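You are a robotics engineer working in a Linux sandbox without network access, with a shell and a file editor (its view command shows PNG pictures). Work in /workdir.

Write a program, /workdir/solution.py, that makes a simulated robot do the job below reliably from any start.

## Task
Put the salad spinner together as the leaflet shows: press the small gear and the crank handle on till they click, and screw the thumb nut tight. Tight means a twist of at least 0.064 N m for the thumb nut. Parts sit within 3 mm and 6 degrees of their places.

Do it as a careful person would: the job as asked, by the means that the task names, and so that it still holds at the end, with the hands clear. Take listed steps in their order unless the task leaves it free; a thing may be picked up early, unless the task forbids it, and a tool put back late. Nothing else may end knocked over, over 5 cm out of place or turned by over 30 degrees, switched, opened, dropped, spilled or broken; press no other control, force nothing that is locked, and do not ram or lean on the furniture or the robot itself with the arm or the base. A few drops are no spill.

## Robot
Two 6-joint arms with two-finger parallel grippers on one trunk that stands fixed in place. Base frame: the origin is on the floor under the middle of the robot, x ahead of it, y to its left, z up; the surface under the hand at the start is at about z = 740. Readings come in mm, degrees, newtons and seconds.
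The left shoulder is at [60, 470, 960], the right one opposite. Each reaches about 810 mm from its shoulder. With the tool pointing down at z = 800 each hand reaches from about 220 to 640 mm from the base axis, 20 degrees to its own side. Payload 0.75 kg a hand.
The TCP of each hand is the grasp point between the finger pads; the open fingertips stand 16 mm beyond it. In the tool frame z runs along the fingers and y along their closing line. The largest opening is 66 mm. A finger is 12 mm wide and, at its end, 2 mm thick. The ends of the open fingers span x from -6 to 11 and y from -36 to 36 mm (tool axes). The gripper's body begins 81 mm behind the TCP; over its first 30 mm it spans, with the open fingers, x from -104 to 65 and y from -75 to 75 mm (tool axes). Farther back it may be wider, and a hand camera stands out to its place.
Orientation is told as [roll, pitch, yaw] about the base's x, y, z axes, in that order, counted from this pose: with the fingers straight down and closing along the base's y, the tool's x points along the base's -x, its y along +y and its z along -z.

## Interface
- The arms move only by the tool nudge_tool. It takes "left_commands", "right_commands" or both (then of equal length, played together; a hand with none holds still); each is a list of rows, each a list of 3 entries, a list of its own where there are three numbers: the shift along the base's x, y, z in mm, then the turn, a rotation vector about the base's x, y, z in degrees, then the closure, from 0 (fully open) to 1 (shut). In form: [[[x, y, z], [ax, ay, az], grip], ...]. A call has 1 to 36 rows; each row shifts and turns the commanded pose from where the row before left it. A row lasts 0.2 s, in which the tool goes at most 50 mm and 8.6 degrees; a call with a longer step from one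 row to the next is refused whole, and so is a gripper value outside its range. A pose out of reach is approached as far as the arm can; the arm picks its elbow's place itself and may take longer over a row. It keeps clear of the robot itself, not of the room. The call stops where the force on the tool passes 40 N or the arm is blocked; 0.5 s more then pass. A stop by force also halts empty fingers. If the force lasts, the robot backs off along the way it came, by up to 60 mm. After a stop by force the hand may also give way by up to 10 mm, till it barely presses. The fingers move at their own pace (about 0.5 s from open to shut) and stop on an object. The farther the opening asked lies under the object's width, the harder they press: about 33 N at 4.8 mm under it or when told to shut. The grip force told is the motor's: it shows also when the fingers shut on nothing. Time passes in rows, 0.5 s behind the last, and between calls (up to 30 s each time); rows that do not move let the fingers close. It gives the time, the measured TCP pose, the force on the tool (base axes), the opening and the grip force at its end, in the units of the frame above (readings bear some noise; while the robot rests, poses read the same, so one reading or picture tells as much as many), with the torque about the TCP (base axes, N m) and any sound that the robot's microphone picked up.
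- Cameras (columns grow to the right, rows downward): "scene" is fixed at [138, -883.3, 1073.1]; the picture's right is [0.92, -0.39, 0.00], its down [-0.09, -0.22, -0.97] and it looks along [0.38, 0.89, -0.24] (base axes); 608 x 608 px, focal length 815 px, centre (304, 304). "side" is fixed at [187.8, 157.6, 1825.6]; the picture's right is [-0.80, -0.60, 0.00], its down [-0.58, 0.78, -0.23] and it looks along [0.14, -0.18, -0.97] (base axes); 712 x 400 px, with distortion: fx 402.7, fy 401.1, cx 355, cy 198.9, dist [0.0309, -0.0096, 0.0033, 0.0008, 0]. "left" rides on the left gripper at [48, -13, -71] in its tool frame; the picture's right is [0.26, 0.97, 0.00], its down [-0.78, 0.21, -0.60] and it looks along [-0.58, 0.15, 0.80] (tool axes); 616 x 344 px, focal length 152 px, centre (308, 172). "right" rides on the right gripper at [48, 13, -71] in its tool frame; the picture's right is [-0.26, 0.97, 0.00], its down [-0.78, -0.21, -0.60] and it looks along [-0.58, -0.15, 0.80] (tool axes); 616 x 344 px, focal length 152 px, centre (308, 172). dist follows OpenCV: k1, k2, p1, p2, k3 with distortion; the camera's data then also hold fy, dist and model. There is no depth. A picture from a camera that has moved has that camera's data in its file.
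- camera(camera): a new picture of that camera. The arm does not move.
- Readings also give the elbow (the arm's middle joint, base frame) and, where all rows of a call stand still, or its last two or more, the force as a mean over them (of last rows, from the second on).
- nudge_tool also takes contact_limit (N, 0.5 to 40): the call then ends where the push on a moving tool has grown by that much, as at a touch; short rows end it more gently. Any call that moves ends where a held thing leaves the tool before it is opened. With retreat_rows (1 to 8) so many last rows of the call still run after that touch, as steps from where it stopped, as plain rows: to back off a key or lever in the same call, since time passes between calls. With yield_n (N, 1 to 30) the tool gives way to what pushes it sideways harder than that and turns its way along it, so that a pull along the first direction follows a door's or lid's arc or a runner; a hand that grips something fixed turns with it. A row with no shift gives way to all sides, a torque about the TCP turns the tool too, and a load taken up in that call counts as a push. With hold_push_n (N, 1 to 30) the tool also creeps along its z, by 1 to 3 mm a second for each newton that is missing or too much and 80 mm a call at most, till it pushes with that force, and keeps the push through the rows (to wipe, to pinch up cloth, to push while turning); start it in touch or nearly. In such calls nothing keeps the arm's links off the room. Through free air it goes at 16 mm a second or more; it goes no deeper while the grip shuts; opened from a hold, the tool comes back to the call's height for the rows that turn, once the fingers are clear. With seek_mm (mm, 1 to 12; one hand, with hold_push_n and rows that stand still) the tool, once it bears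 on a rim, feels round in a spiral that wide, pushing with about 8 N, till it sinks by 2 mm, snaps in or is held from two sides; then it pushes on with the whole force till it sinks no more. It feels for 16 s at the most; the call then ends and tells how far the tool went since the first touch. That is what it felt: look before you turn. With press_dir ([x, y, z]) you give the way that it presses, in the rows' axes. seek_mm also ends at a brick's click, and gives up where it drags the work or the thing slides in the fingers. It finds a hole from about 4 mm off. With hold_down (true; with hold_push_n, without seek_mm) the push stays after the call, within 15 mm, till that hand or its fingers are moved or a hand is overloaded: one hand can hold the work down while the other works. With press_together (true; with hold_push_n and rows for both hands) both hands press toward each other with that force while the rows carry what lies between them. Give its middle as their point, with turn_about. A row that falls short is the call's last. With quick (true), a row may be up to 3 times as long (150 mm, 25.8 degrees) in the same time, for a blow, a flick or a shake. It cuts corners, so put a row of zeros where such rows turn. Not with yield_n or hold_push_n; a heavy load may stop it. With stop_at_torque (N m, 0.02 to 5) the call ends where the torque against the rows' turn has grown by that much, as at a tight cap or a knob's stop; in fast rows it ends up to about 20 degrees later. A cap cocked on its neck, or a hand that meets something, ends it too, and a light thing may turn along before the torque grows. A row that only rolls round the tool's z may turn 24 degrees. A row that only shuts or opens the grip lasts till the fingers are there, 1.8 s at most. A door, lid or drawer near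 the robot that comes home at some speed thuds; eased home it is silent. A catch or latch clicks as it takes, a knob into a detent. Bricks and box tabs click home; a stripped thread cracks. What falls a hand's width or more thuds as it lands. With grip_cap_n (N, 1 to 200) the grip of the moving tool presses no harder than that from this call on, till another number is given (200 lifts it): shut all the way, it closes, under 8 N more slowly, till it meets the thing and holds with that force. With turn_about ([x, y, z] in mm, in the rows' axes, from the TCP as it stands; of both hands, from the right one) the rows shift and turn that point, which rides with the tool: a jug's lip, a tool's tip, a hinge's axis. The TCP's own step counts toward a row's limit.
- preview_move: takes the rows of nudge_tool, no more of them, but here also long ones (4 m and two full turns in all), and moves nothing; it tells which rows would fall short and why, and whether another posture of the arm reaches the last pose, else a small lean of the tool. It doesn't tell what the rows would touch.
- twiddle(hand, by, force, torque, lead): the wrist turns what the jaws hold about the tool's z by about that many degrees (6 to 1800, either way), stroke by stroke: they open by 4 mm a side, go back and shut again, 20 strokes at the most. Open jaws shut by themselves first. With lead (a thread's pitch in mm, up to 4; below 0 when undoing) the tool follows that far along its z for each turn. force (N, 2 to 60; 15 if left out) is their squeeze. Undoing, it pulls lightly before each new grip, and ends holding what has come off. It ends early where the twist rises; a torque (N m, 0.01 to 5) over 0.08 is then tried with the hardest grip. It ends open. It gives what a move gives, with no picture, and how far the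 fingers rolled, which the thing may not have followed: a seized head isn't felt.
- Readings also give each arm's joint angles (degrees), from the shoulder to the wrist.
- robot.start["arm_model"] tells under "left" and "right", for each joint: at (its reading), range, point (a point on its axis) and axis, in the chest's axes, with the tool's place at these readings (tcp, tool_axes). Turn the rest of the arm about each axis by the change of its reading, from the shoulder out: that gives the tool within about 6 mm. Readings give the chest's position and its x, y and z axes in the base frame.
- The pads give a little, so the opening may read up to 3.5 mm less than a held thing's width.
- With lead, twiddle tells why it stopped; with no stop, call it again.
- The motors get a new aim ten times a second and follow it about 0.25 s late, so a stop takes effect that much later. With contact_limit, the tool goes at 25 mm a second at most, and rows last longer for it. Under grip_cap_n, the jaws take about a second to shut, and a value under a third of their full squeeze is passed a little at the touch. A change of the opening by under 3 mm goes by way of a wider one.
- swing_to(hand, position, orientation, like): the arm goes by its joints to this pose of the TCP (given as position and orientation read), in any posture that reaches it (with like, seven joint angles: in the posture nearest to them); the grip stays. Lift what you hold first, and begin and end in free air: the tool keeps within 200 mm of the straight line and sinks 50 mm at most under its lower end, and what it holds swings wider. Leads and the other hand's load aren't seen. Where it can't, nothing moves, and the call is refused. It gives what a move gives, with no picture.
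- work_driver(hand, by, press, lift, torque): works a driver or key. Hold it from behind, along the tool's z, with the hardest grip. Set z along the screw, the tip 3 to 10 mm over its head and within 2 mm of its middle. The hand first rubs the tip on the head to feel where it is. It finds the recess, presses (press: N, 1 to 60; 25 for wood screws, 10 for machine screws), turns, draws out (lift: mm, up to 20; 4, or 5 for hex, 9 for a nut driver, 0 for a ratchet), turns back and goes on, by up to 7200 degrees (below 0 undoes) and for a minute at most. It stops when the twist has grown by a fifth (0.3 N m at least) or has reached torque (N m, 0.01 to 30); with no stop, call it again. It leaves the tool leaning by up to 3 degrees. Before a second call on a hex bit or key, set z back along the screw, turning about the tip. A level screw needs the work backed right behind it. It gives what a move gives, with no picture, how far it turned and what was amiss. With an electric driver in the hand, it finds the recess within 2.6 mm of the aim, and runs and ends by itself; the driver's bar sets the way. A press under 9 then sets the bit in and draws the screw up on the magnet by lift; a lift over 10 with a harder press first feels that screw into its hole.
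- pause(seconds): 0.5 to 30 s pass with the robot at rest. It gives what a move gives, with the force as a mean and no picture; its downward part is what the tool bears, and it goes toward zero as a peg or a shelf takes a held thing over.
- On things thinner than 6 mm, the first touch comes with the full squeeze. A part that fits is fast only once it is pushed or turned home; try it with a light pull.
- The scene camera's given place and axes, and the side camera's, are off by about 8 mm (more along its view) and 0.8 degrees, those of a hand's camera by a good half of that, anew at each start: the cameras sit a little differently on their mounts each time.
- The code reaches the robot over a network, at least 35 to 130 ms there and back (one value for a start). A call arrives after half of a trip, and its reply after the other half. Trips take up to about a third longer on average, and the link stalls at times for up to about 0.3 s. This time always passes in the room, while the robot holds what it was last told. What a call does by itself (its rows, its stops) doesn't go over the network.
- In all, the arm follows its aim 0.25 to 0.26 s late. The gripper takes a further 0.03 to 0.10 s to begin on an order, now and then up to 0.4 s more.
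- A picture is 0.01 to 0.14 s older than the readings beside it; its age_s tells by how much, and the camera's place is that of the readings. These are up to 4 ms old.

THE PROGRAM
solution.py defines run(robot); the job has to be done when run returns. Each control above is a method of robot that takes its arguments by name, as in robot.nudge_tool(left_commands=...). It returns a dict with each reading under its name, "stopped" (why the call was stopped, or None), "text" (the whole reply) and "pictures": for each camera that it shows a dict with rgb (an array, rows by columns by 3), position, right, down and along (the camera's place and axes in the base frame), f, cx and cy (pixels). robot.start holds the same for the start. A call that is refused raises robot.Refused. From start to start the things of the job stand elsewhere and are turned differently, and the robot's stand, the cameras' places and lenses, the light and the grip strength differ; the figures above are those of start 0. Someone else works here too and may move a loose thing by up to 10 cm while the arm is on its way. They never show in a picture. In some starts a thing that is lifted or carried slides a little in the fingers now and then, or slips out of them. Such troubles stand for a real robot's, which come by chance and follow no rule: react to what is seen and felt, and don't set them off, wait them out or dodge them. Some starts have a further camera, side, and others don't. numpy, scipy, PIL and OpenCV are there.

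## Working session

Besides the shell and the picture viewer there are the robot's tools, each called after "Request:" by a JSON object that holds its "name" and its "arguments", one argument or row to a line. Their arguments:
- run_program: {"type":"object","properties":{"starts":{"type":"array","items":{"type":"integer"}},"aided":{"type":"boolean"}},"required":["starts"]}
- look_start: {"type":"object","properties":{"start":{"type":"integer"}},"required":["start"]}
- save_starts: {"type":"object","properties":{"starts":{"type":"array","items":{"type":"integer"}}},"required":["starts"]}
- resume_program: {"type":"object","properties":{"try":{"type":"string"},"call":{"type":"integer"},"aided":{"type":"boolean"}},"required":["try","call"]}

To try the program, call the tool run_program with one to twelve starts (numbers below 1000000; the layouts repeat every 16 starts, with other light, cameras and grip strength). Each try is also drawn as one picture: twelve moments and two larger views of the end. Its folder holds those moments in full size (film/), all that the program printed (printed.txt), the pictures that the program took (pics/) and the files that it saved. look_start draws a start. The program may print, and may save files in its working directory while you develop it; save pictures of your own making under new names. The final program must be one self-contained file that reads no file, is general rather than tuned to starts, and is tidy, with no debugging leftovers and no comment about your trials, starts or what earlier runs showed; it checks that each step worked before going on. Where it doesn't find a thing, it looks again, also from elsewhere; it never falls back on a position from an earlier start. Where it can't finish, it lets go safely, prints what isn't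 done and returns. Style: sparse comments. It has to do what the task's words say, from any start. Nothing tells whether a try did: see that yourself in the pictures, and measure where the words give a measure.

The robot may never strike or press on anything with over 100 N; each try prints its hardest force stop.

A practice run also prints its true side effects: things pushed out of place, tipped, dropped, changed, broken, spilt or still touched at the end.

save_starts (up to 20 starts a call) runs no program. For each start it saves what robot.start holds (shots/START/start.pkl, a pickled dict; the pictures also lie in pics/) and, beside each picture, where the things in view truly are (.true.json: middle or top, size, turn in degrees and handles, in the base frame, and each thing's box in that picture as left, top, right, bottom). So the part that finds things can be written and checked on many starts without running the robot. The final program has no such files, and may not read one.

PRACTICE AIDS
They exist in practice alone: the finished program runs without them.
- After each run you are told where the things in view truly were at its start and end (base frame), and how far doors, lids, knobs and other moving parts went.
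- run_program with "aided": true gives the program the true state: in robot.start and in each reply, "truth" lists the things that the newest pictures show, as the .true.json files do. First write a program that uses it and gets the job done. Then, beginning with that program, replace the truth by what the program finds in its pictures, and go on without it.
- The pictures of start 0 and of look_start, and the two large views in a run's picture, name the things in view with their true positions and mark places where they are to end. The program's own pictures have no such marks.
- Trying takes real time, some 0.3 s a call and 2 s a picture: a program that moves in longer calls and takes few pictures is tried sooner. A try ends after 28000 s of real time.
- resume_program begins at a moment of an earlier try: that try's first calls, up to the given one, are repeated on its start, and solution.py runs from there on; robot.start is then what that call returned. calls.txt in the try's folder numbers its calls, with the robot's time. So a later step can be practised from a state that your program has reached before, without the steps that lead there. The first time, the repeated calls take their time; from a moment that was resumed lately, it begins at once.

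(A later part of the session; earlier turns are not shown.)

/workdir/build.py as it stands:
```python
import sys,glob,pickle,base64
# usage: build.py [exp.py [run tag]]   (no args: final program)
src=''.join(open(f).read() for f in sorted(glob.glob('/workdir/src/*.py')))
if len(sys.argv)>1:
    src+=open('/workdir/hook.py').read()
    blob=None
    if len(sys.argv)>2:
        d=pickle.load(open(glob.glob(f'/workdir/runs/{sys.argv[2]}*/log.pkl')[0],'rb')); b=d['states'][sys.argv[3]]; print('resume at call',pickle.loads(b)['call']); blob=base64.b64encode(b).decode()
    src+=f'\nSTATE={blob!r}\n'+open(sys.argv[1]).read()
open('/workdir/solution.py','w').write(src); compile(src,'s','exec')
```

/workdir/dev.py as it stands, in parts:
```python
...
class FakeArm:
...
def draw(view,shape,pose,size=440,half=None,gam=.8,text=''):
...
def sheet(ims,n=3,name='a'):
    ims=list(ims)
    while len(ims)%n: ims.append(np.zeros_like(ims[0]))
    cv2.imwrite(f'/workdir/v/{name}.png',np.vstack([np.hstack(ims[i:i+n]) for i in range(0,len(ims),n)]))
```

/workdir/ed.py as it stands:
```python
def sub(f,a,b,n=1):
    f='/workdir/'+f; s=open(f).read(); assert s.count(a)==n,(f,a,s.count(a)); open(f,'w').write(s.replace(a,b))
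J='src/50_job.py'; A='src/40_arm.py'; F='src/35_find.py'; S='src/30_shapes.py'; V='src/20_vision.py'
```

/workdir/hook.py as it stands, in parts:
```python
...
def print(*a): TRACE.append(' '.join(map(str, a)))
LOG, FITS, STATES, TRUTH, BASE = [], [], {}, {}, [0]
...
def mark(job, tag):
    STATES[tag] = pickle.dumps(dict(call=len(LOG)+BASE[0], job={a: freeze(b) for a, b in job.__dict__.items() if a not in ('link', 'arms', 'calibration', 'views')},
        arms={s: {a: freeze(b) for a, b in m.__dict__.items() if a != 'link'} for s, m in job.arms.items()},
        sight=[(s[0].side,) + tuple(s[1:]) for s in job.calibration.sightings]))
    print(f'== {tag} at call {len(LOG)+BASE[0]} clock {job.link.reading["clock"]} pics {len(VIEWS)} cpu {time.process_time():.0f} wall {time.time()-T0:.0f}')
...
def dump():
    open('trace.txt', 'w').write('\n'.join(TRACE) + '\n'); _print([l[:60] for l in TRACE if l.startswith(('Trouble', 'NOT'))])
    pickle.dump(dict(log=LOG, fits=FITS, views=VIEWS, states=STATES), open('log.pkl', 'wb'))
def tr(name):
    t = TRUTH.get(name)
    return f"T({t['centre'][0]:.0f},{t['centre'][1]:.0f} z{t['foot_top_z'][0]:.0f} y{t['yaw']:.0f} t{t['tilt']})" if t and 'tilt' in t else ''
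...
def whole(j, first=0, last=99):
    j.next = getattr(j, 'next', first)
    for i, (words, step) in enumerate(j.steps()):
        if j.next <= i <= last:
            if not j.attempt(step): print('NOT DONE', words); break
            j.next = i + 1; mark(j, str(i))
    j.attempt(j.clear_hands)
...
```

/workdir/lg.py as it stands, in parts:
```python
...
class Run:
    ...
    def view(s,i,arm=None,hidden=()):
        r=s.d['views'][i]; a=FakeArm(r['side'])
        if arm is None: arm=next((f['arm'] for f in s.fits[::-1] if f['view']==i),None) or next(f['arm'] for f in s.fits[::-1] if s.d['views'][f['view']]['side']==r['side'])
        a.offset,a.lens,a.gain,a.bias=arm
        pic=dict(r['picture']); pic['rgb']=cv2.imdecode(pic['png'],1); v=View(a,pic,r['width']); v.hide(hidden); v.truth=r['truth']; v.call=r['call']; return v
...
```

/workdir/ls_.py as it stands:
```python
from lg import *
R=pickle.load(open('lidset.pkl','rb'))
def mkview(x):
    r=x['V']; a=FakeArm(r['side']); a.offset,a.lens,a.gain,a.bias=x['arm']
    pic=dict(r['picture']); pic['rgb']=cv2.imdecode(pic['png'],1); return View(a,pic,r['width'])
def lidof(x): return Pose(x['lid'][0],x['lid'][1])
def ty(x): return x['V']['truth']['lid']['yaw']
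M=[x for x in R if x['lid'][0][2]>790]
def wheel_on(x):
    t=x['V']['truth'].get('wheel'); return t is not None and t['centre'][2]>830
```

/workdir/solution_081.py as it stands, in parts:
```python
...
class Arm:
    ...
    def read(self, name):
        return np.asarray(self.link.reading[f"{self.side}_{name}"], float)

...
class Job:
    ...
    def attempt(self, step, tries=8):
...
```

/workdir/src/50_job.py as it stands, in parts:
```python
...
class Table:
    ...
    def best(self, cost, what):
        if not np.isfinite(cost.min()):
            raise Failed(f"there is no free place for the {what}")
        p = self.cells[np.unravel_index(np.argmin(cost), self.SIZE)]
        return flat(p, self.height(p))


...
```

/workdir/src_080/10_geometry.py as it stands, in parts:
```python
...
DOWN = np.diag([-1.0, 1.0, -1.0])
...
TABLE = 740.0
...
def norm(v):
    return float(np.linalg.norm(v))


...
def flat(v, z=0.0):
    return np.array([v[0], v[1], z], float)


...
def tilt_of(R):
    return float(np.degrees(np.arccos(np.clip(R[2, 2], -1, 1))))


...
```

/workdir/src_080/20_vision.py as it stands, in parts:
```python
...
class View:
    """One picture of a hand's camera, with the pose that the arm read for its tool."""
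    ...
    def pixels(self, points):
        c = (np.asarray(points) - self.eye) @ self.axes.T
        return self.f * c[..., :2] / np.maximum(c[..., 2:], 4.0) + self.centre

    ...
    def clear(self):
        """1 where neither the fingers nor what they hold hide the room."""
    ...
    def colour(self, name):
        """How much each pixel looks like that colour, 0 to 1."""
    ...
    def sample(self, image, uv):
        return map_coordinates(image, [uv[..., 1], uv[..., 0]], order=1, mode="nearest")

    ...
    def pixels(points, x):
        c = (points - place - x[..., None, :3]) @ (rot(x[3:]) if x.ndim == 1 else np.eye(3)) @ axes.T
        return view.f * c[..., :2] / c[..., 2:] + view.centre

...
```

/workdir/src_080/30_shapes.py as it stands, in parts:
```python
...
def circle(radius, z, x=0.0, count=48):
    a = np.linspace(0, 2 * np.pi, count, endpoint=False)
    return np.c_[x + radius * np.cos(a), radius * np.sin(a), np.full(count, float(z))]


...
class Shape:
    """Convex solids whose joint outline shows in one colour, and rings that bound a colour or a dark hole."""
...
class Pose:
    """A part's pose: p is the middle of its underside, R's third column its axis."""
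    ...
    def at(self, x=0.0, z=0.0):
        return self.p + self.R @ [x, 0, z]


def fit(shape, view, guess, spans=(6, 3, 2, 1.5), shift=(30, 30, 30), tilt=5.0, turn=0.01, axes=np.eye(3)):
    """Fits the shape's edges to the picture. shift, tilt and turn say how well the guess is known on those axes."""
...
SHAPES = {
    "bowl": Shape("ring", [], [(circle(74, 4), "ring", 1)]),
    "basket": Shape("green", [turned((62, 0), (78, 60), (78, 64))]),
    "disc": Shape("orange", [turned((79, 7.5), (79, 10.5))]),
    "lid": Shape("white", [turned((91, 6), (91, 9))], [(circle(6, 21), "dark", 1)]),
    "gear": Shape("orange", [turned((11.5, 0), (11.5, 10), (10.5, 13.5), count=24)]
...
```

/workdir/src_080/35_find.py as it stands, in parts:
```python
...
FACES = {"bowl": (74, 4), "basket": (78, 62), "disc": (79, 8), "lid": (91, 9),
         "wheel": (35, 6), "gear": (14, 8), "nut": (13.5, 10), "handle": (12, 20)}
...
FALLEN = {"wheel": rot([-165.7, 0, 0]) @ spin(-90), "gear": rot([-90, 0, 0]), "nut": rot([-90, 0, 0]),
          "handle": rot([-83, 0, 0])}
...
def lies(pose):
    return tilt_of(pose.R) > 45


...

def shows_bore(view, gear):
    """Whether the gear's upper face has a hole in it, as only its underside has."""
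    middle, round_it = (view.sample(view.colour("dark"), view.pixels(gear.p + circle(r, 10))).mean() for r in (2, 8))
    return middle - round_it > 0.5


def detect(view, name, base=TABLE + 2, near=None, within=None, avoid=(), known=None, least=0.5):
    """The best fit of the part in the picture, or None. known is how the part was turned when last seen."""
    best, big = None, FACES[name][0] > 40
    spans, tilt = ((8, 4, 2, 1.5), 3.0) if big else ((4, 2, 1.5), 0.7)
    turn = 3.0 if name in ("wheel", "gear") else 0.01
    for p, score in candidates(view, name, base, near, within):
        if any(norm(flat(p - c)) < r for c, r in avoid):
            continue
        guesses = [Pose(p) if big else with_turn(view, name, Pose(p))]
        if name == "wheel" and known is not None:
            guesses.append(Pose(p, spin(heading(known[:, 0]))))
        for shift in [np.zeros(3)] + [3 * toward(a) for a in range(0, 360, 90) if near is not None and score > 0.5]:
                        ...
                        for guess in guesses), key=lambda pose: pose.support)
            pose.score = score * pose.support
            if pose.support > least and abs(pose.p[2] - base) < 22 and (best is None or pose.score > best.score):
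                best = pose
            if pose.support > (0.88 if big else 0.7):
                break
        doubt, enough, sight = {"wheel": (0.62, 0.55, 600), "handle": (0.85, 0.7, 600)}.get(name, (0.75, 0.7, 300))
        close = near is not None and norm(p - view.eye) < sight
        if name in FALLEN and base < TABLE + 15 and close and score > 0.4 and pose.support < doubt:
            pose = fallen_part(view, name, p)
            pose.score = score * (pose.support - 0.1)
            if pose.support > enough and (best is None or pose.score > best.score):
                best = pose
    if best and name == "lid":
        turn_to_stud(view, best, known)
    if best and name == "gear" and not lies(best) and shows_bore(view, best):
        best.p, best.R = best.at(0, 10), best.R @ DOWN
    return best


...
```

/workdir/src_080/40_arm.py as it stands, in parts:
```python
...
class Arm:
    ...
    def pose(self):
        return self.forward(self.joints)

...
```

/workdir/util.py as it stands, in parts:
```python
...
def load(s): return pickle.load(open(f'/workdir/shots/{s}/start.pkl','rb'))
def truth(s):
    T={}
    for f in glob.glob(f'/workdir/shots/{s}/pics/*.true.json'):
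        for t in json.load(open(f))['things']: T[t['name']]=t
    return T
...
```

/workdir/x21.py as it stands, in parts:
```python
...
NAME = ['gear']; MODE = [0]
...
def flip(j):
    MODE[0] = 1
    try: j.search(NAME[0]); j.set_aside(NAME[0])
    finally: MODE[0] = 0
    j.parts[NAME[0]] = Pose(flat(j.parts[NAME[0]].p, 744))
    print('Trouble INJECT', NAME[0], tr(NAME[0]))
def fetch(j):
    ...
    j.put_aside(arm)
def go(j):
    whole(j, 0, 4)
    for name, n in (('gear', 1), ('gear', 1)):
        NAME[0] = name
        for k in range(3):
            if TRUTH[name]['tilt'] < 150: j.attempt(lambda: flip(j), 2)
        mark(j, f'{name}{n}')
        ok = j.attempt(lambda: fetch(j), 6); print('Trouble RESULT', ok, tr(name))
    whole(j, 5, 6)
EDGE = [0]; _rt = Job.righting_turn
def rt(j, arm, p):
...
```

```bash
cd /workdir && python3 - <<'E'
s=open('x21.py').read()
a=s.index('def go(j):'); b=s.index('EDGE = [0]')
s=s[:a]+'''def go(j):
    whole(j, 0, 1)
    name = NAME[0] = 'nut'
    for n in range(2):
        for k in range(4):
            if TRUTH[name]['tilt'] < 150: j.attempt(lambda: flip(j), 2)
        mark(j, f'{name}{n}')
        ok = j.attempt(lambda: fetch(j), 6); print('Trouble RESULT', ok, tr(name))
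'''
open('x22.py','w').write(s.replace('13.5','14'))
E
python3 build.py x22.py
```

```text
(no output)
```

Request:
{"name": "run_program", "arguments": {
  "starts": [195,196,232,247,259,266],
  "aided": true
}}

```text
start 195: the program ran to its end; ended at 208 s after 154 calls; force stops 0; side effects: none; picture: runs/083_start195/film.png
truly, at the start (base frame, mm): spinner bowl middle [445.0, 73.0, 783.0], turned -105.0 degrees; spinner basket middle [426.0, 444.0, 776.0], turned -98.0 degrees; drive disc middle [562.0, 318.0, 766.0], turned -98.0 degrees; spinner lid middle [552.0, -160.0, 771.0], turned -90.0 degrees; crank wheel middle [377.0, -290.0, 762.0], turned 84.0 degrees; small gear middle [423.0, -117.0, 751.0], turned 126.0 degrees; thumb nut middle [516.0, -333.0, 751.0], turned -117.0 degrees; crank handle middle [560.0, -287.0, 759.0], turned 79.0 degrees; black parts tray middle [490.0, -205.0, 746.0], turned -90.0 degrees; grey parts tray middle [493.0, 384.0, 746.0], turned -98.0 degrees; green napkin middle [497.0, -536.0, 758.0]
truly, at the end (base frame, mm): spinner bowl middle [354.0, 32.0, 783.0], turned -106.0 degrees; spinner basket middle [426.0, 444.0, 776.0], turned -98.0 degrees; drive disc middle [562.0, 318.0, 766.0], turned -98.0 degrees; spinner lid middle [552.0, -160.0, 771.0], turned -90.0 degrees; crank wheel middle [377.0, -289.0, 762.0], turned 84.0 degrees; small gear middle [423.0, -117.0, 751.0], turned 126.0 degrees; thumb nut middle [449.0, -407.0, 747.0], turned 24.0 degrees; crank handle middle [560.0, -287.0, 759.0], turned 79.0 degrees; green napkin middle [497.0, -536.0, 758.0]; black parts tray middle [490.0, -205.0, 746.0], turned -90.0 degrees; grey parts tray middle [493.0, 384.0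, 746.0], turned -98.0 degrees; blue checked towel middle [777.0, -543.0, 756.0]
['Trouble INJECT nut T(443,-247 z743 y19 t90)', 'Trouble INJECT nut T(447,-253 z744 y-58 t180)', 'Trouble RESULT True T(448,-405 z740 y-23 t180)', 'Trouble RESULT True T(449,-407 z740 y24 t180)']

start 196: the program ran to its end; ended at 215 s after 169 calls; force stops 0; side effects: none; picture: runs/083_start196/film.png
truly, at the start (base frame, mm): spinner bowl middle [420.0, -29.0, 783.0], turned 83.0 degrees; spinner basket middle [429.0, 288.0, 776.0], turned -89.0 degrees; drive disc middle [584.0, 187.0, 766.0], turned -89.0 degrees; spinner lid middle [552.0, -310.0, 771.0], turned -90.0 degrees; crank wheel middle [372.0, -429.0, 762.0], turned 149.0 degrees; small gear middle [306.0, -170.0, 747.0], turned -55.0 degrees; thumb nut middle [422.0, -301.0, 751.0], turned -22.0 degrees; crank handle middle [334.0, -263.0, 759.0], turned -91.0 degrees; black parts tray middle [490.0, -355.0, 746.0], turned -90.0 degrees; grey parts tray middle [505.0, 240.0, 746.0], turned -89.0 degrees
truly, at the end (base frame, mm): 
['Trouble INJECT nut T(475,-404 z740 y-2 t90)', 'Trouble INJECT nut T(475,-415 z744 y73 t180)', 'Trouble RESULT True T(453,-157 z740 y44 t180)', 'Trouble RESULT True T(453,-157 z740 y124 t180)']

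start 232: the program ran to its end; ended at 224 s after 169 calls; force stops 0; side effects: none; picture: runs/083_start232/film.png
truly, at the start (base frame, mm): spinner bowl middle [522.0, -18.0, 783.0], turned -84.0 degrees; spinner basket middle [434.0, 330.0, 776.0], turned -91.0 degrees; drive disc middle [585.0, 223.0, 766.0], turned -91.0 degrees; spinner lid middle [540.0, -243.0, 771.0], turned -86.0 degrees; crank wheel middle [370.0, -371.0, 762.0], turned -131.0 degrees; small gear middle [370.0, 37.0, 747.0], turned 30.0 degrees; thumb nut middle [547.0, -378.0, 751.0], turned -62.0 degrees; crank handle middle [477.0, -377.0, 759.0], turned -174.0 degrees; black parts tray middle [481.0, -291.0, 746.0], turned -86.0 degrees; green napkin middle [497.0, -636.0, 758.0]; grey parts tray middle [508.0, 279.0, 746.0], turned -91.0 degrees
truly, at the end (base frame, mm): spinner bowl middle [374.0, -2.0, 783.0], turned -83.0 degrees; spinner basket middle [418.0, 304.0, 776.0], turned -91.0 degrees; drive disc middle [585.0, 223.0, 766.0], turned -91.0 degrees; spinner lid middle [535.0, -247.0, 771.0], turned -87.0 degrees; crank wheel middle [365.0, -372.0, 762.0], turned -132.0 degrees; small gear middle [367.0, -212.0, 751.0], turned 11.0 degrees; thumb nut middle [562.0, -474.0, 747.0], turned -123.0 degrees; crank handle middle [469.0, -381.0, 759.0], turned -178.0 degrees; green napkin middle [497.0, -636.0, 758.0]; black parts tray middle [475.0, -295.0, 746.0], turned -87.0 degrees; blue checked towel middle [777.0, -643.0, 756.0]; grey parts tray middle [508.0, 279.0, 746.0], turned -91.0 degrees
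['Trouble INJECT nut T(442,-324 z741 y12 t90)', 'Trouble INJECT nut T(445,-330 z744 y-63 t180)', 'Trouble RESULT True T(557,-472 z740 y-83 t180)', 'Trouble RESULT True T(562,-474 z740 y-123 t180)']

start 247: the program ran to its end; ended at 263 s after 198 calls; force stops 0; side effects: none; picture: runs/083_start247/film.png
truly, at the start (base frame, mm): spinner bowl middle [519.0, 132.0, 783.0], turned -84.0 degrees; spinner basket middle [428.0, 493.0, 776.0], turned -93.0 degrees; drive disc middle [574.0, 379.0, 766.0], turned -93.0 degrees; spinner lid middle [553.0, -98.0, 771.0], turned -92.0 degrees; crank wheel middle [390.0, -200.0, 762.0], turned 84.0 degrees; small gear middle [320.0, 231.0, 747.0], turned -152.0 degrees; thumb nut middle [347.0, -80.0, 751.0], turned 165.0 degrees; crank handle middle [604.0, -217.0, 759.0], turned 73.0 degrees; black parts tray middle [490.0, -141.0, 746.0], turned -92.0 degrees; grey parts tray middle [500.0, 439.0, 746.0], turned -93.0 degrees
truly, at the end (base frame, mm): spinner bowl middle [356.0, 96.0, 783.0], turned -86.0 degrees; spinner basket middle [428.0, 493.0, 776.0], turned -93.0 degrees; drive disc middle [575.0, 379.0, 766.0], turned -93.0 degrees; spinner lid middle [553.0, -92.0, 771.0], turned -93.0 degrees; crank wheel middle [389.0, -193.0, 762.0], turned 83.0 degrees; small gear middle [372.0, 343.0, 751.0], turned -132.0 degrees; thumb nut middle [480.0, -361.0, 747.0], turned 69.0 degrees; crank handle middle [603.0, -213.0, 759.0], turned 72.0 degrees; green napkin middle [498.0, -486.0, 755.0]; black parts tray middle [489.0, -134.0, 746.0], turned -93.0 degrees; blue checked towel middle [777.0, -493.0, 756.0]; grey parts tray middle [500.0, 439.0, 746.0], turned -93.0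 degrees
['Trouble INJECT nut T(476,-352 z737 y-176 t90)', 'Trouble INJECT nut T(477,-363 z740 y-101 t180)', 'Trouble RESULT True T(479,-363 z740 y-16 t179)', 'Trouble RESULT True T(480,-361 z740 y69 t180)']

start 259: the program ran to its end; ended at 195 s after 150 calls; force stops 0; side effects: none; picture: runs/083_start259/film.png
truly, at the start (base frame, mm): spinner bowl middle [445.0, 73.0, 783.0], turned -105.0 degrees; spinner basket middle [426.0, 444.0, 776.0], turned -98.0 degrees; drive disc middle [562.0, 318.0, 766.0], turned -98.0 degrees; spinner lid middle [552.0, -160.0, 771.0], turned -90.0 degrees; crank wheel middle [377.0, -290.0, 762.0], turned 84.0 degrees; small gear middle [423.0, -117.0, 751.0], turned 126.0 degrees; thumb nut middle [516.0, -333.0, 751.0], turned -117.0 degrees; crank handle middle [560.0, -287.0, 759.0], turned 79.0 degrees; black parts tray middle [490.0, -205.0, 746.0], turned -90.0 degrees; grey parts tray middle [493.0, 384.0, 746.0], turned -98.0 degrees; green napkin middle [497.0, -536.0, 758.0]
truly, at the end (base frame, mm): spinner bowl middle [355.0, 30.0, 783.0], turned -106.0 degrees; spinner basket middle [426.0, 444.0, 776.0], turned -98.0 degrees; drive disc middle [562.0, 318.0, 766.0], turned -98.0 degrees; spinner lid middle [552.0, -160.0, 771.0], turned -90.0 degrees; crank wheel middle [378.0, -289.0, 762.0], turned 84.0 degrees; small gear middle [423.0, -116.0, 751.0], turned 126.0 degrees; thumb nut middle [451.0, -405.0, 747.0], turned -11.0 degrees; crank handle middle [560.0, -287.0, 759.0], turned 79.0 degrees; green napkin middle [497.0, -536.0, 758.0]; black parts tray middle [490.0, -204.0, 746.0], turned -90.0 degrees; grey parts tray middle [493.0, 384.0, 746.0], turned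 -98.0 degrees; blue checked towel middle [777.0, -543.0, 756.0]
['Trouble INJECT nut T(449,-250 z739 y18 t90)', 'Trouble INJECT nut T(452,-260 z744 y-46 t180)', 'Trouble RESULT True T(449,-405 z740 y-65 t180)', 'Trouble RESULT True T(451,-405 z740 y-11 t180)']

start 266: the program ran to its end; ended at 231 s after 169 calls; force stops 0; side effects: none; picture: runs/083_start266/film.png
truly, at the start (base frame, mm): spinner bowl middle [533.0, 48.0, 783.0], turned -77.0 degrees; spinner basket middle [426.0, 393.0, 776.0], turned -94.0 degrees; drive disc middle [571.0, 276.0, 766.0], turned -94.0 degrees; spinner lid middle [552.0, -210.0, 771.0], turned -90.0 degrees; crank wheel middle [381.0, -310.0, 762.0], turned 57.0 degrees; small gear middle [589.0, -342.0, 751.0], turned 129.0 degrees; thumb nut middle [316.0, 2.0, 747.0], turned 106.0 degrees; crank handle middle [347.0, -154.0, 759.0], turned -48.0 degrees; black parts tray middle [490.0, -255.0, 746.0], turned -90.0 degrees
truly, at the end (base frame, mm): spinner bowl middle [362.0, 41.0, 783.0], turned -80.0 degrees; spinner basket middle [426.0, 393.0, 776.0], turned -94.0 degrees; drive disc middle [571.0, 276.0, 766.0], turned -94.0 degrees; spinner lid middle [552.0, -210.0, 771.0], turned -90.0 degrees; crank wheel middle [381.0, -310.0, 762.0], turned 57.0 degrees; small gear middle [589.0, -342.0, 751.0], turned 129.0 degrees; thumb nut middle [480.0, -467.0, 747.0], turned -117.0 degrees; crank handle middle [347.0, -154.0, 759.0], turned -48.0 degrees; green napkin middle [497.0, -585.0, 756.0]; black parts tray middle [490.0, -255.0, 746.0], turned -90.0 degrees; blue checked towel middle [777.0, -593.0, 756.0]; grey parts tray middle [497.0, 337.0, 746.0], turned -94.0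 degrees
['Trouble INJECT nut T(474,-461 z737 y170 t90)', 'Trouble INJECT nut T(472,-468 z741 y-116 t180)', 'Trouble RESULT True T(475,-466 z740 y-116 t180)', 'Trouble RESULT True T(480,-467 z740 y-117 t180)']
```

```bash
cd /workdir && cat > t111.py <<'E'
from lg import *
out=[]
for d in sorted(glob.glob('runs/0[678]*/log.pkl')):
    tag=d.split('/')[1]; r=Run(tag); B={}
    for f in r.fits:
        V=r.d['views'][f['view']]; t=V['truth'].get('nut')
        if f['name']=='nut' and f['by'] in('detect','<genexpr>') and t and 'tilt' in t and f['result'][0][2]<770 and tilt_of(f['result'][1])<20 and norm(flat(f['result'][0]-t['centre']))<20 and f['result'][2]>.45:
            if f['view'] not in B or f['result'][2]>B[f['view']]['result'][2]: B[f['view']]=f
    for i,f in B.items():
        V=r.d['views'][i]; dist=norm(np.array(V['picture']['position'])-f['result'][0])
        if dist<300: out.append(dict(tag=tag,V=V,arm=f['arm'],pose=f['result'],tilt=V['truth']['nut']['tilt'],dist=dist))
pickle.dump(out,open('nutset.pkl','wb')); print(len(out),sum(x['tilt']>150 for x in out),np.histogram([x['dist'] for x in out],range(100,301,25))[0])
from ls_ import mkview
ims=[]
for sel in (lambda x:x['tilt']>150 and x['dist']<175,lambda x:x['tilt']<10 and x['dist']<175):
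    X=[x for x in out if sel(x)]
    for x in X[::max(len(X)//14,1)][:14]:
        v=mkview(x); p=Pose(*x['pose'][:2]); ims.append(draw(v,SHAPES['nut'],p,180,text=f"{x['tag'][9:]} {x['pose'][2]:.2f} d{x['dist']:.0f}"))
sheet(ims,7)
E
python3 t111.py
```

```text
263 18 [  0 168  17   7   8  24  33   6]
```

View /workdir/v/a.png

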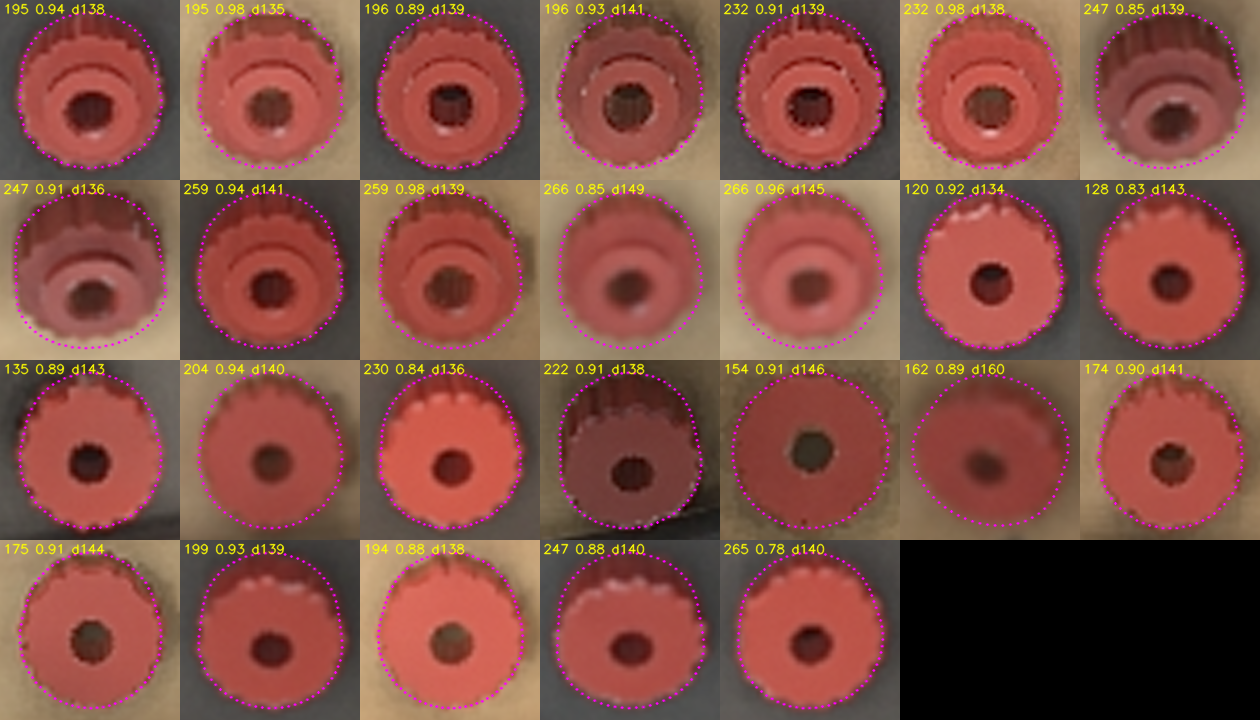

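```bash
cd /workdir && cat > t112.py <<'E'
from lg import *
def mkview(x):
    r=x['V']; a=FakeArm(r['side']); a.offset,a.lens,a.gain,a.bias=x['arm']
    pic=dict(r['picture']); pic['rgb']=cv2.imdecode(pic['png'],1); return View(a,pic,r['width'])
X=pickle.load(open('nutset.pkl','rb'))
BORE=Shape('dark',[],[(circle(4.2,0),'dark',1)])
rows=[]
for x in X:
    v=mkview(x); p=Pose(*x['pose'][:2]); dark=v.colour('dark')
    b=fit(BORE,v,Pose(p.at(0,14)),(3,2),(3,3,.01),.01)
    f=[]
    for c in (p.at(0,14),b.p):
        D=np.array([v.sample(dark,v.pixels(c+circle(r,0))) for r in (7,8,9,10)])
        f+=[np.median(np.ptp(D,axis=0)),np.median(D[2:].max(0)-D[:2].min(0)),np.median(D[3]-D[0])]
    rows.append([x['tilt']>150,x['dist']]+f)
A=np.array(rows,float); np.set_printoptions(precision=3)
for lo,hi in((0,175),(175,300)):
  for up in (1,0):
    m=(A[:,0]==up)&(A[:,1]>lo)&(A[:,1]<=hi)
    if m.any(): print(lo,'flipped' if up else 'upright',m.sum()); print(np.percentile(A[m,2:],[0,50,98,100] if not up else [0,10,50],axis=0))
E
python3 t112.py
```

```text
0 flipped 12
[[0.121 0.121 0.114 0.129 0.128 0.122]
 [0.14  0.14  0.127 0.141 0.141 0.133]
 [0.176 0.167 0.166 0.172 0.166 0.165]]
0 upright 173
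[[ 0.007 -0.006 -0.02   0.008 -0.006 -0.02 ]
 [ 0.012  0.005  0.     0.012  0.005  0.   ]
 [ 0.02   0.014  0.011  0.02   0.012  0.012]
 [ 0.024  0.023  0.023  0.025  0.024  0.024]]
175 flipped 6
[[0.068 0.068 0.068 0.069 0.069 0.066]
 [0.096 0.096 0.095 0.099 0.099 0.096]
 [0.13  0.13  0.127 0.13  0.13  0.129]]
175 upright 72
[[ 0.007 -0.009 -0.028  0.007 -0.008 -0.031]
 [ 0.013  0.006  0.002  0.013  0.006  0.002]
 [ 0.214  0.193  0.146  0.246  0.194  0.175]
 [ 0.283  0.283  0.283  0.386  0.386  0.386]]
```

```bash
cd /workdir && cat > t113.py <<'E'
from lg import *
from multiprocessing import Pool
def one(d):
    tag=d.split('/')[1]; r=Run(tag); B={}; out=[]
    for f in r.fits:
        n=f['name']
        if n not in('nut','gear'): continue
        V=r.d['views'][f['view']]; t=V['truth'].get(n)
        if f['by'] in('detect','<genexpr>') and t and 'tilt' in t and tilt_of(f['result'][1])<20 and norm(flat(f['result'][0]-t['centre']))<20 and f['result'][2]>.3:
            k=f['view'],n
            if k not in B or f['result'][2]>B[k]['result'][2]: B[k]=f
    for (i,n),f in B.items():
        v=r.view(i,f['arm'],f['hidden']); p=f['result'][0]
        a,b,z={'gear':(2,8,10),'nut':(10,7,14)}[n]
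        uv=v.pixels(p+np.array([circle(a,z),circle(b,z)])); s=v.sample(v.colour('dark'),uv)*v.sample(v.clear(),uv).min(0)
        out.append((n,tag,i,v.truth[n]['tilt'],norm(p-v.eye),p[2],f['result'][2],np.median(s[0]-s[1])))
    return out
with Pool(2) as p: O=sum(p.map(one,sorted(glob.glob('runs/0[678]*/log.pkl'))),[])
np.set_printoptions(precision=3)
for n in('nut','gear'):
    A=np.array([o[3:] for o in O if o[0]==n])
    for lo,hi in((0,180),(180,240),(240,300),(300,900)):
        for nm,m in(('flip',A[:,0]>150),('up table',(A[:,0]<15)&(A[:,2]<800)),('up high',(A[:,0]<15)&(A[:,2]>800)),('side',(A[:,0]>50)&(A[:,0]<130))):
            m=m&(A[:,1]>lo)&(A[:,1]<=hi)
            if m.any(): print(n,lo,nm,m.sum(),np.percentile(A[m,4],[0,50,98,100]))
E
python3 t113.py
```

```text
nut 0 flip 12 [0.114 0.166 0.194 0.196]
nut 0 up table 173 [-0.02   0.     0.011  0.023]
nut 0 up high 491 [-0.02   0.003  0.033  0.057]
nut 0 side 14 [-0.054  0.004  0.269  0.338]
nut 180 up table 25 [-0.004  0.     0.014  0.016]
nut 240 flip 6 [0.068 0.127 0.225 0.232]
nut 240 up table 38 [-0.018  0.002  0.011  0.015]
nut 240 side 19 [-0.028  0.023  0.261  0.283]
nut 300 up table 418 [-0.057  0.003  0.026  0.045]
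gear 0 flip 39 [0.814 1.099 1.592 1.748]
gear 0 up table 241 [-0.053  0.005  0.025  0.036]
gear 0 up high 207 [-0.005  0.009  0.025  0.038]
gear 0 side 11 [-0.146 -0.101  0.01   0.024]
gear 180 flip 3 [0.85  1.101 1.209 1.213]
gear 180 up table 11 [-0.347 -0.011  0.011  0.014]
gear 240 flip 26 [0.794 1.097 1.47  1.541]
gear 240 up table 76 [-0.288 -0.007  0.015  0.017]
gear 240 up high 1 [-0.048 -0.048 -0.048 -0.048]
gear 240 side 31 [-0.211 -0.088  0.015  0.05 ]
gear 300 up table 427 [-0.251 -0.027  0.015  0.116]
gear 300 side 5 [-0.19   0.106  0.146  0.146]
```

```bash
cd /workdir && cat > e202.py <<'E'
from ed import *
s=open(F).read()
a=s.index('def shows_bore'); b=s.index('def detect(')
s=s[:a]+'''def turn_over_if_underside_shows(view, name, pose):
    """The gear's underside is known by its bore, the nut's by the shade round its collar."""
    darker, lighter, z, contrast = {"gear": (2, 8, 10, 0.5), "nut": (10, 7, 14, 0.075)}[name]
    uv = view.pixels(pose.p + np.array([circle(darker, z), circle(lighter, z)]))
    shade = view.sample(view.colour("dark"), uv) * view.sample(view.clear(), uv).min(0)
    if np.median(shade[0] - shade[1]) > contrast:
        pose.p, pose.R = pose.at(0, z), pose.R @ DOWN


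'''+s[b:]
open(F,'w').write(s)
sub(F,'''    if best and name == "gear" and not lies(best) and shows_bore(view, best):
        best.p, best.R = best.at(0, 10), best.R @ DOWN
''','''    if best and name in ("gear", "nut") and on_table and not lies(best):
        turn_over_if_underside_shows(view, name, best)
''')
sub(F,'''    best, big = None, FACES[name][0] > 40
''','''    best, big, on_table = None, FACES[name][0] > 40, base < TABLE + 15
''')
sub(F,'name in FALLEN and base < TABLE + 15 and close','name in FALLEN and on_table and close')
E
python3 e202.py; python3 build.py x22.py; grep -n "T(" runs/083_start232/trace.txt | grep -v detect | cut -c1-170 | sed -n 8,40p
```

```text
14: 55 grip: 0 -> 2.4 tcp 454.4,-76.6,818.7 T(371,-210 z744 y12 t0)
16: 64 grip: 30 -> 30.6 tcp 307.9,-66.7,809.4 T(371,-210 z744 y12 t0)
17: 68 inspect: bowl (365.6,2.0,740.5 y0 t0.2 s1.00/240) T(374,-2 z740 y-83 t0)
20: 72 search: nut (542.8,-372.1,755.7 y-180 t180.0 s0.91/29) T(547,-378 z744 y-62 t0)
22: 82 grip: 0 -> 26.0 tcp 550.0,-376.2,759.4 T(546,-376 z744 y-59 t2)
23: 83 pick: nut (542.8,-372.6,758.0 y180 t180.0 s0.90/46) r lean35 q6 37 str577 w26.0 held 5.7,-0.0,5.6 T(541,-377 z760 y-58 t1)
26: 87 measure_held: (439.4,-332.3,829.6 y2 t97.0 s0.84/37) T(441,-327 z809 y30 t84) r lean48 q6 -136 str407 w26.0
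27: 95 push: 0.0 (441.5,-327.9,759.9 y1 t97.0) T(443,-322 z740 y30 t84) F-2
28: 96 grip: 39.7 -> 39.7 tcp 441.7,-323.3,768.9 T(442,-324 z741 y12 t90)
29: 97 release: r lean48 q6 -139 str410 T(442,-324 z741 y12 t90)
31: 100 search: nut (438.8,-325.7,755.6 y13 t90.0 s0.93/26) T(442,-324 z741 y12 t90)
32:Trouble INJECT nut T(442,-324 z741 y12 t90)
34: 102 search: nut (439.1,-325.8,755.6 y12 t90.0 s0.79/23) T(442,-324 z741 y12 t90)
36: 109 grip: 0 -> 25.9 tcp 435.4,-309.1,764.8 T(444,-324 z740 y13 t90)
37: 110 pick: nut (438.6,-327.0,756.7 y13 t90.1 s0.84/37) r lean35 q6 -48 str442 w25.9 held 10.3,0.0,17.1 T(442,-325 z766 y13 t90)
40: 114 measure_held: (438.1,-326.6,814.8 y10 t0.1 s0.72/28) T(442,-332 z815 y-64 t179) r lean56 q6 -141 str410 w25.9
42: 120 push: 0.0 (441.9,-324.8,751.7 y11 t1.2) T(445,-330 z752 y-63 t179) F7
43: 121 grip: 39.7 -> 39.8 tcp 442.8,-332.9,771.5 T(445,-330 z744 y-63 t180)
44: 122 release: r lean56 q6 -146 str416 T(445,-330 z744 y-63 t180)
46: 125 search: nut (440.0,-324.4,755.8 y-180 t180.0 s0.97/30) T(445,-330 z744 y-63 t180)
47:Trouble INJECT nut T(445,-330 z744 y-63 t180)
50: 132 grip: 0 -> 26.2 tcp 444.0,-323.8,763.0 T(445,-329 z744 y-62 t180)
51: 133 pick: nut (439.2,-325.6,743.7 y0 t0.0 s0.91/48) r lean4 q6 -3 str398 w26.2 held 6.6,0.0,18.8 T(445,-329 z768 y-62 t179)
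53: 144 push: 0.0 (553.2,-467.0,738.4 y-20 t0.5) T(557,-472 z740 y-83 t180) F1
54: 145 grip: 39.7 -> 40.6 tcp 558.7,-466.5,759.6 T(557,-472 z740 y-83 t180)
55: 146 release: r lean5 q6 -3 str483 T(557,-472 z740 y-83 t180)
56:Trouble RESULT True T(557,-472 z740 y-83 t180)
58: 147 grip: 54.6 -> 54.4 tcp 561.2,-466.2,791.7 T(557,-472 z740 y-83 t180)
60: 155 grip: 0 -> 26.0 tcp 555.4,-463.5,758.1 T(558,-470 z740 y-83 t179)
61: 156 pick: nut (554.2,-466.5,739.3 y-0 t0.0 s0.98/54) r lean4 q6 -45 str486 w26.0 held 4.2,-0.0,18.5 T(559,-470 z766 y-83 t180)
63: 167 push: 0.0 (557.8,-468.2,738.6 y-40 t0.5) T(562,-473 z740 y-123 t179) F-0
64: 168 grip: 39.7 -> 40.3 tcp 560.1,-468.1,757.9 T(562,-474 z740 y-123 t180)
65: 169 release: r lean5 q6 -3 str488 T(562,-474 z740 y-123 t180)
```

Request:
{"name": "run_program", "arguments": {
  "starts": [195,193,232,247,252,266],
  "aided": true
}}

```text
start 195: the program ran to its end; ended at 409 s after 303 calls; force stops 0; side effects: none; picture: runs/084_start195/film.png
truly, at the start (base frame, mm): spinner bowl middle [445.0, 73.0, 783.0], turned -105.0 degrees; spinner basket middle [426.0, 444.0, 776.0], turned -98.0 degrees; drive disc middle [562.0, 318.0, 766.0], turned -98.0 degrees; spinner lid middle [552.0, -160.0, 771.0], turned -90.0 degrees; crank wheel middle [377.0, -290.0, 762.0], turned 84.0 degrees; small gear middle [423.0, -117.0, 751.0], turned 126.0 degrees; thumb nut middle [516.0, -333.0, 751.0], turned -117.0 degrees; crank handle middle [560.0, -287.0, 759.0], turned 79.0 degrees; black parts tray middle [490.0, -205.0, 746.0], turned -90.0 degrees; grey parts tray middle [493.0, 384.0, 746.0], turned -98.0 degrees; green napkin middle [497.0, -536.0, 758.0]
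truly, at the end (base frame, mm): spinner bowl middle [356.0, 30.0, 783.0], turned -104.0 degrees; spinner basket middle [426.0, 444.0, 776.0], turned -98.0 degrees; drive disc middle [562.0, 318.0, 766.0], turned -98.0 degrees; spinner lid middle [557.0, -159.0, 771.0], turned -90.0 degrees; crank wheel middle [381.0, -294.0, 762.0], turned 92.0 degrees; small gear middle [431.0, -116.0, 751.0], turned 126.0 degrees; thumb nut middle [447.0, -406.0, 747.0], turned -130.0 degrees; crank handle middle [565.0, -286.0, 759.0], turned 79.0 degrees; green napkin middle [497.0, -536.0, 758.0]; black parts tray middle [496.0, -204.0, 746.0], turned -90.0 degrees; grey parts tray middle [493.0, 384.0, 746.0], turned -98.0 degrees; blue checked towel middle [777.0, -543.0, 756.0]
['Trouble INJECT nut T(439,-243 z741 y20 t90)', 'Trouble INJECT nut T(444,-246 z744 y-57 t180)', 'Trouble: fallen over.', 'Trouble RESULT True T(447,-403 z740 y103 t0)', 'Trouble INJECT nut T(447,-240 z744 y17 t90)', 'Trouble INJECT nut T(444,-249 z744 y108 t180)', 'Trouble: fallen over.', 'Trouble RESULT True T(447,-406 z740 y-130 t0)']

start 193: the program ran to its end; ended at 428 s after 332 calls; force stops 0; side effects: none; picture: runs/084_start193/film.png
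truly, at the start (base frame, mm): spinner bowl middle [465.0, 35.0, 783.0], turned -90.0 degrees; spinner basket middle [353.0, 382.0, 776.0], turned -89.0 degrees; drive disc middle [508.0, 280.0, 766.0], turned -89.0 degrees; spinner lid middle [502.0, -210.0, 771.0], turned -90.0 degrees; crank wheel middle [320.0, -308.0, 762.0], turned 27.0 degrees; small gear middle [314.0, -216.0, 751.0], turned -148.0 degrees; thumb nut middle [330.0, -71.0, 747.0], turned -135.0 degrees; crank handle middle [391.0, -416.0, 755.0], turned -20.0 degrees; grey parts tray middle [429.0, 334.0, 746.0], turned -89.0 degrees; black parts tray middle [440.0, -255.0, 746.0], turned -90.0 degrees
truly, at the end (base frame, mm): spinner bowl middle [369.0, 1.0, 783.0], turned -88.0 degrees; spinner basket middle [353.0, 382.0, 776.0], turned -89.0 degrees; drive disc middle [508.0, 280.0, 766.0], turned -89.0 degrees; spinner lid middle [502.0, -210.0, 771.0], turned -90.0 degrees; crank wheel middle [320.0, -308.0, 762.0], turned 27.0 degrees; small gear middle [314.0, -216.0, 751.0], turned -148.0 degrees; thumb nut middle [492.0, -464.0, 747.0], turned 90.0 degrees; crank handle middle [391.0, -416.0, 755.0], turned -20.0 degrees; green napkin middle [449.0, -584.0, 753.0]; black parts tray middle [440.0, -255.0, 746.0], turned -90.0 degrees; blue checked towel middle [727.0, -593.0, 756.0]; grey parts tray middle [429.0, 334.0, 746.0], turned -89.0 degrees
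['Trouble INJECT nut T(492,-457 z737 y170 t90)', 'Trouble INJECT nut T(492,-469 z740 y155 t180)', 'Trouble: fallen over.', 'Trouble RESULT True T(495,-463 z740 y10 t0)', 'Trouble INJECT nut T(500,-459 z736 y-9 t90)', 'Trouble INJECT nut T(495,-463 z740 y-75 t180)', 'Trouble: fallen over.', 'Trouble RESULT True T(492,-464 z740 y90 t0)']

start 232: the program ran to its end; ended at 438 s after 325 calls; force stops 0; side effects: none; picture: runs/084_start232/film.png
truly, at the start (base frame, mm): spinner bowl middle [522.0, -18.0, 783.0], turned -84.0 degrees; spinner basket middle [434.0, 330.0, 776.0], turned -91.0 degrees; drive disc middle [585.0, 223.0, 766.0], turned -91.0 degrees; spinner lid middle [540.0, -243.0, 771.0], turned -86.0 degrees; crank wheel middle [370.0, -371.0, 762.0], turned -131.0 degrees; small gear middle [370.0, 37.0, 747.0], turned 30.0 degrees; thumb nut middle [547.0, -378.0, 751.0], turned -62.0 degrees; crank handle middle [477.0, -377.0, 759.0], turned -174.0 degrees; black parts tray middle [481.0, -291.0, 746.0], turned -86.0 degrees; green napkin middle [497.0, -636.0, 758.0]; grey parts tray middle [508.0, 279.0, 746.0], turned -91.0 degrees
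truly, at the end (base frame, mm): spinner bowl middle [376.0, 1.0, 783.0], turned -83.0 degrees; spinner basket middle [434.0, 330.0, 776.0], turned -91.0 degrees; drive disc middle [585.0, 223.0, 766.0], turned -91.0 degrees; spinner lid middle [558.0, -240.0, 771.0], turned -85.0 degrees; crank wheel middle [383.0, -373.0, 762.0], turned -130.0 degrees; small gear middle [391.0, -209.0, 751.0], turned 14.0 degrees; thumb nut middle [564.0, -474.0, 747.0], turned 10.0 degrees; crank handle middle [521.0, -369.0, 759.0], turned -167.0 degrees; green napkin middle [497.0, -636.0, 758.0]; black parts tray middle [502.0, -290.0, 746.0], turned -85.0 degrees; blue checked towel middle [777.0, -643.0, 756.0]; grey parts tray middle [508.0, 279.0, 746.0], turned -91.0 degrees
['Trouble INJECT nut T(436,-324 z738 y-170 t90)', 'Trouble INJECT nut T(448,-329 z744 y-120 t180)', 'Trouble: fallen over.', 'Trouble RESULT True T(564,-473 z740 y147 t0)', 'Trouble INJECT nut T(436,-324 z739 y12 t90)', 'Trouble INJECT nut T(444,-330 z744 y-49 t180)', 'Trouble: fallen over.', 'Trouble RESULT True T(564,-474 z740 y10 t0)']

start 247: the program ran to its end; ended at 490 s after 335 calls; force stops 0; side effects: none; picture: runs/084_start247/film.png
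truly, at the start (base frame, mm): spinner bowl middle [519.0, 132.0, 783.0], turned -84.0 degrees; spinner basket middle [428.0, 493.0, 776.0], turned -93.0 degrees; drive disc middle [574.0, 379.0, 766.0], turned -93.0 degrees; spinner lid middle [553.0, -98.0, 771.0], turned -92.0 degrees; crank wheel middle [390.0, -200.0, 762.0], turned 84.0 degrees; small gear middle [320.0, 231.0, 747.0], turned -152.0 degrees; thumb nut middle [347.0, -80.0, 751.0], turned 165.0 degrees; crank handle middle [604.0, -217.0, 759.0], turned 73.0 degrees; black parts tray middle [490.0, -141.0, 746.0], turned -92.0 degrees; grey parts tray middle [500.0, 439.0, 746.0], turned -93.0 degrees
truly, at the end (base frame, mm): 
['Trouble: the nut could not be gripped.', 'Trouble INJECT nut T(473,-352 z737 y4 t90)', 'Trouble INJECT nut T(475,-358 z740 y80 t180)', 'Trouble: fallen over.', 'Trouble: fallen over.', 'Trouble: fallen over.', 'Trouble RESULT True T(478,-358 z740 y132 t0)', 'Trouble INJECT nut T(470,-352 z740 y5 t90)', 'Trouble INJECT nut T(475,-361 z740 y3 t178)', 'Trouble RESULT True T(477,-363 z740 y86 t179)']

start 252: the program ran to its end; ended at 474 s after 358 calls; force stops 0; side effects: none; picture: runs/084_start252/film.png
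truly, at the start (base frame, mm): spinner bowl middle [576.0, -24.0, 783.0], turned 76.0 degrees; spinner basket middle [411.0, 311.0, 776.0], turned -84.0 degrees; drive disc middle [575.0, 224.0, 766.0], turned -84.0 degrees; spinner lid middle [572.0, -279.0, 772.0], turned 64.0 degrees; crank wheel middle [395.0, -374.0, 762.0], turned -90.0 degrees; small gear middle [349.0, 4.0, 747.0], turned -31.0 degrees; thumb nut middle [298.0, -390.0, 747.0], turned 70.0 degrees; crank handle middle [297.0, -229.0, 755.0], turned -166.0 degrees; black parts tray middle [490.0, -305.0, 746.0], turned -90.0 degrees; grey parts tray middle [491.0, 270.0, 746.0], turned -84.0 degrees
truly, at the end (base frame, mm): spinner bowl middle [364.0, 5.0, 783.0], turned 79.0 degrees; spinner basket middle [411.0, 311.0, 776.0], turned -84.0 degrees; drive disc middle [575.0, 224.0, 766.0], turned -84.0 degrees; spinner lid middle [575.0, -278.0, 772.0], turned 64.0 degrees; crank wheel middle [399.0, -373.0, 762.0], turned -90.0 degrees; small gear middle [398.0, -201.0, 751.0], turned -51.0 degrees; thumb nut middle [487.0, -412.0, 751.0], turned -136.0 degrees; crank handle middle [297.0, -229.0, 755.0], turned -166.0 degrees; black parts tray middle [494.0, -304.0, 746.0], turned -90.0 degrees; green napkin middle [498.0, -636.0, 758.0]; grey parts tray middle [491.0, 270.0, 746.0], turned -84.0 degrees; blue checked towel middle [777.0, -643.0, 756.0]
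['Trouble: the nut could not be gripped.', 'Trouble INJECT nut T(419,-266 z739 y-161 t90)', 'Trouble INJECT nut T(420,-277 z744 y-130 t180)', 'Trouble: fallen over.', 'Trouble RESULT True T(488,-411 z744 y83 t0)', 'Trouble INJECT nut T(418,-266 z738 y-160 t90)', 'Trouble INJECT nut T(420,-275 z744 y154 t180)', 'Trouble: fallen over.', 'Trouble RESULT True T(487,-412 z744 y-136 t0)']

start 266: the program ran to its end; ended at 574 s after 395 calls; force stops 0; side effects: none; picture: runs/084_start266/film.png
truly, at the start (base frame, mm): spinner bowl middle [533.0, 48.0, 783.0], turned -77.0 degrees; spinner basket middle [426.0, 393.0, 776.0], turned -94.0 degrees; drive disc middle [571.0, 276.0, 766.0], turned -94.0 degrees; spinner lid middle [552.0, -210.0, 771.0], turned -90.0 degrees; crank wheel middle [381.0, -310.0, 762.0], turned 57.0 degrees; small gear middle [589.0, -342.0, 751.0], turned 129.0 degrees; thumb nut middle [316.0, 2.0, 747.0], turned 106.0 degrees; crank handle middle [347.0, -154.0, 759.0], turned -48.0 degrees; black parts tray middle [490.0, -255.0, 746.0], turned -90.0 degrees
truly, at the end (base frame, mm): spinner bowl middle [360.0, 43.0, 783.0], turned -79.0 degrees; spinner basket middle [426.0, 393.0, 776.0], turned -94.0 degrees; drive disc middle [571.0, 276.0, 766.0], turned -94.0 degrees; spinner lid middle [552.0, -210.0, 771.0], turned -90.0 degrees; crank wheel middle [381.0, -310.0, 762.0], turned 57.0 degrees; small gear middle [589.0, -342.0, 751.0], turned 129.0 degrees; thumb nut middle [468.0, -472.0, 747.0], turned -36.0 degrees; crank handle middle [347.0, -154.0, 759.0], turned -48.0 degrees; green napkin middle [497.0, -585.0, 756.0]; black parts tray middle [490.0, -255.0, 746.0], turned -90.0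 degrees; blue checked towel middle [777.0, -593.0, 756.0]; grey parts tray middle [497.0, 337.0, 746.0], turned -94.0 degrees
['Trouble INJECT nut T(477,-461 z737 y170 t90)', 'Trouble INJECT nut T(472,-471 z740 y155 t180)', 'Trouble: fallen over.', 'Trouble RESULT True T(474,-471 z740 y-25 t0)', 'Trouble INJECT nut T(482,-462 z735 y171 t90)', 'Trouble INJECT nut T(474,-467 z740 y-154 t180)', 'Trouble: fallen over.', 'Trouble: fallen over.', 'Trouble RESULT True T(468,-472 z740 y-36 t0)']
```

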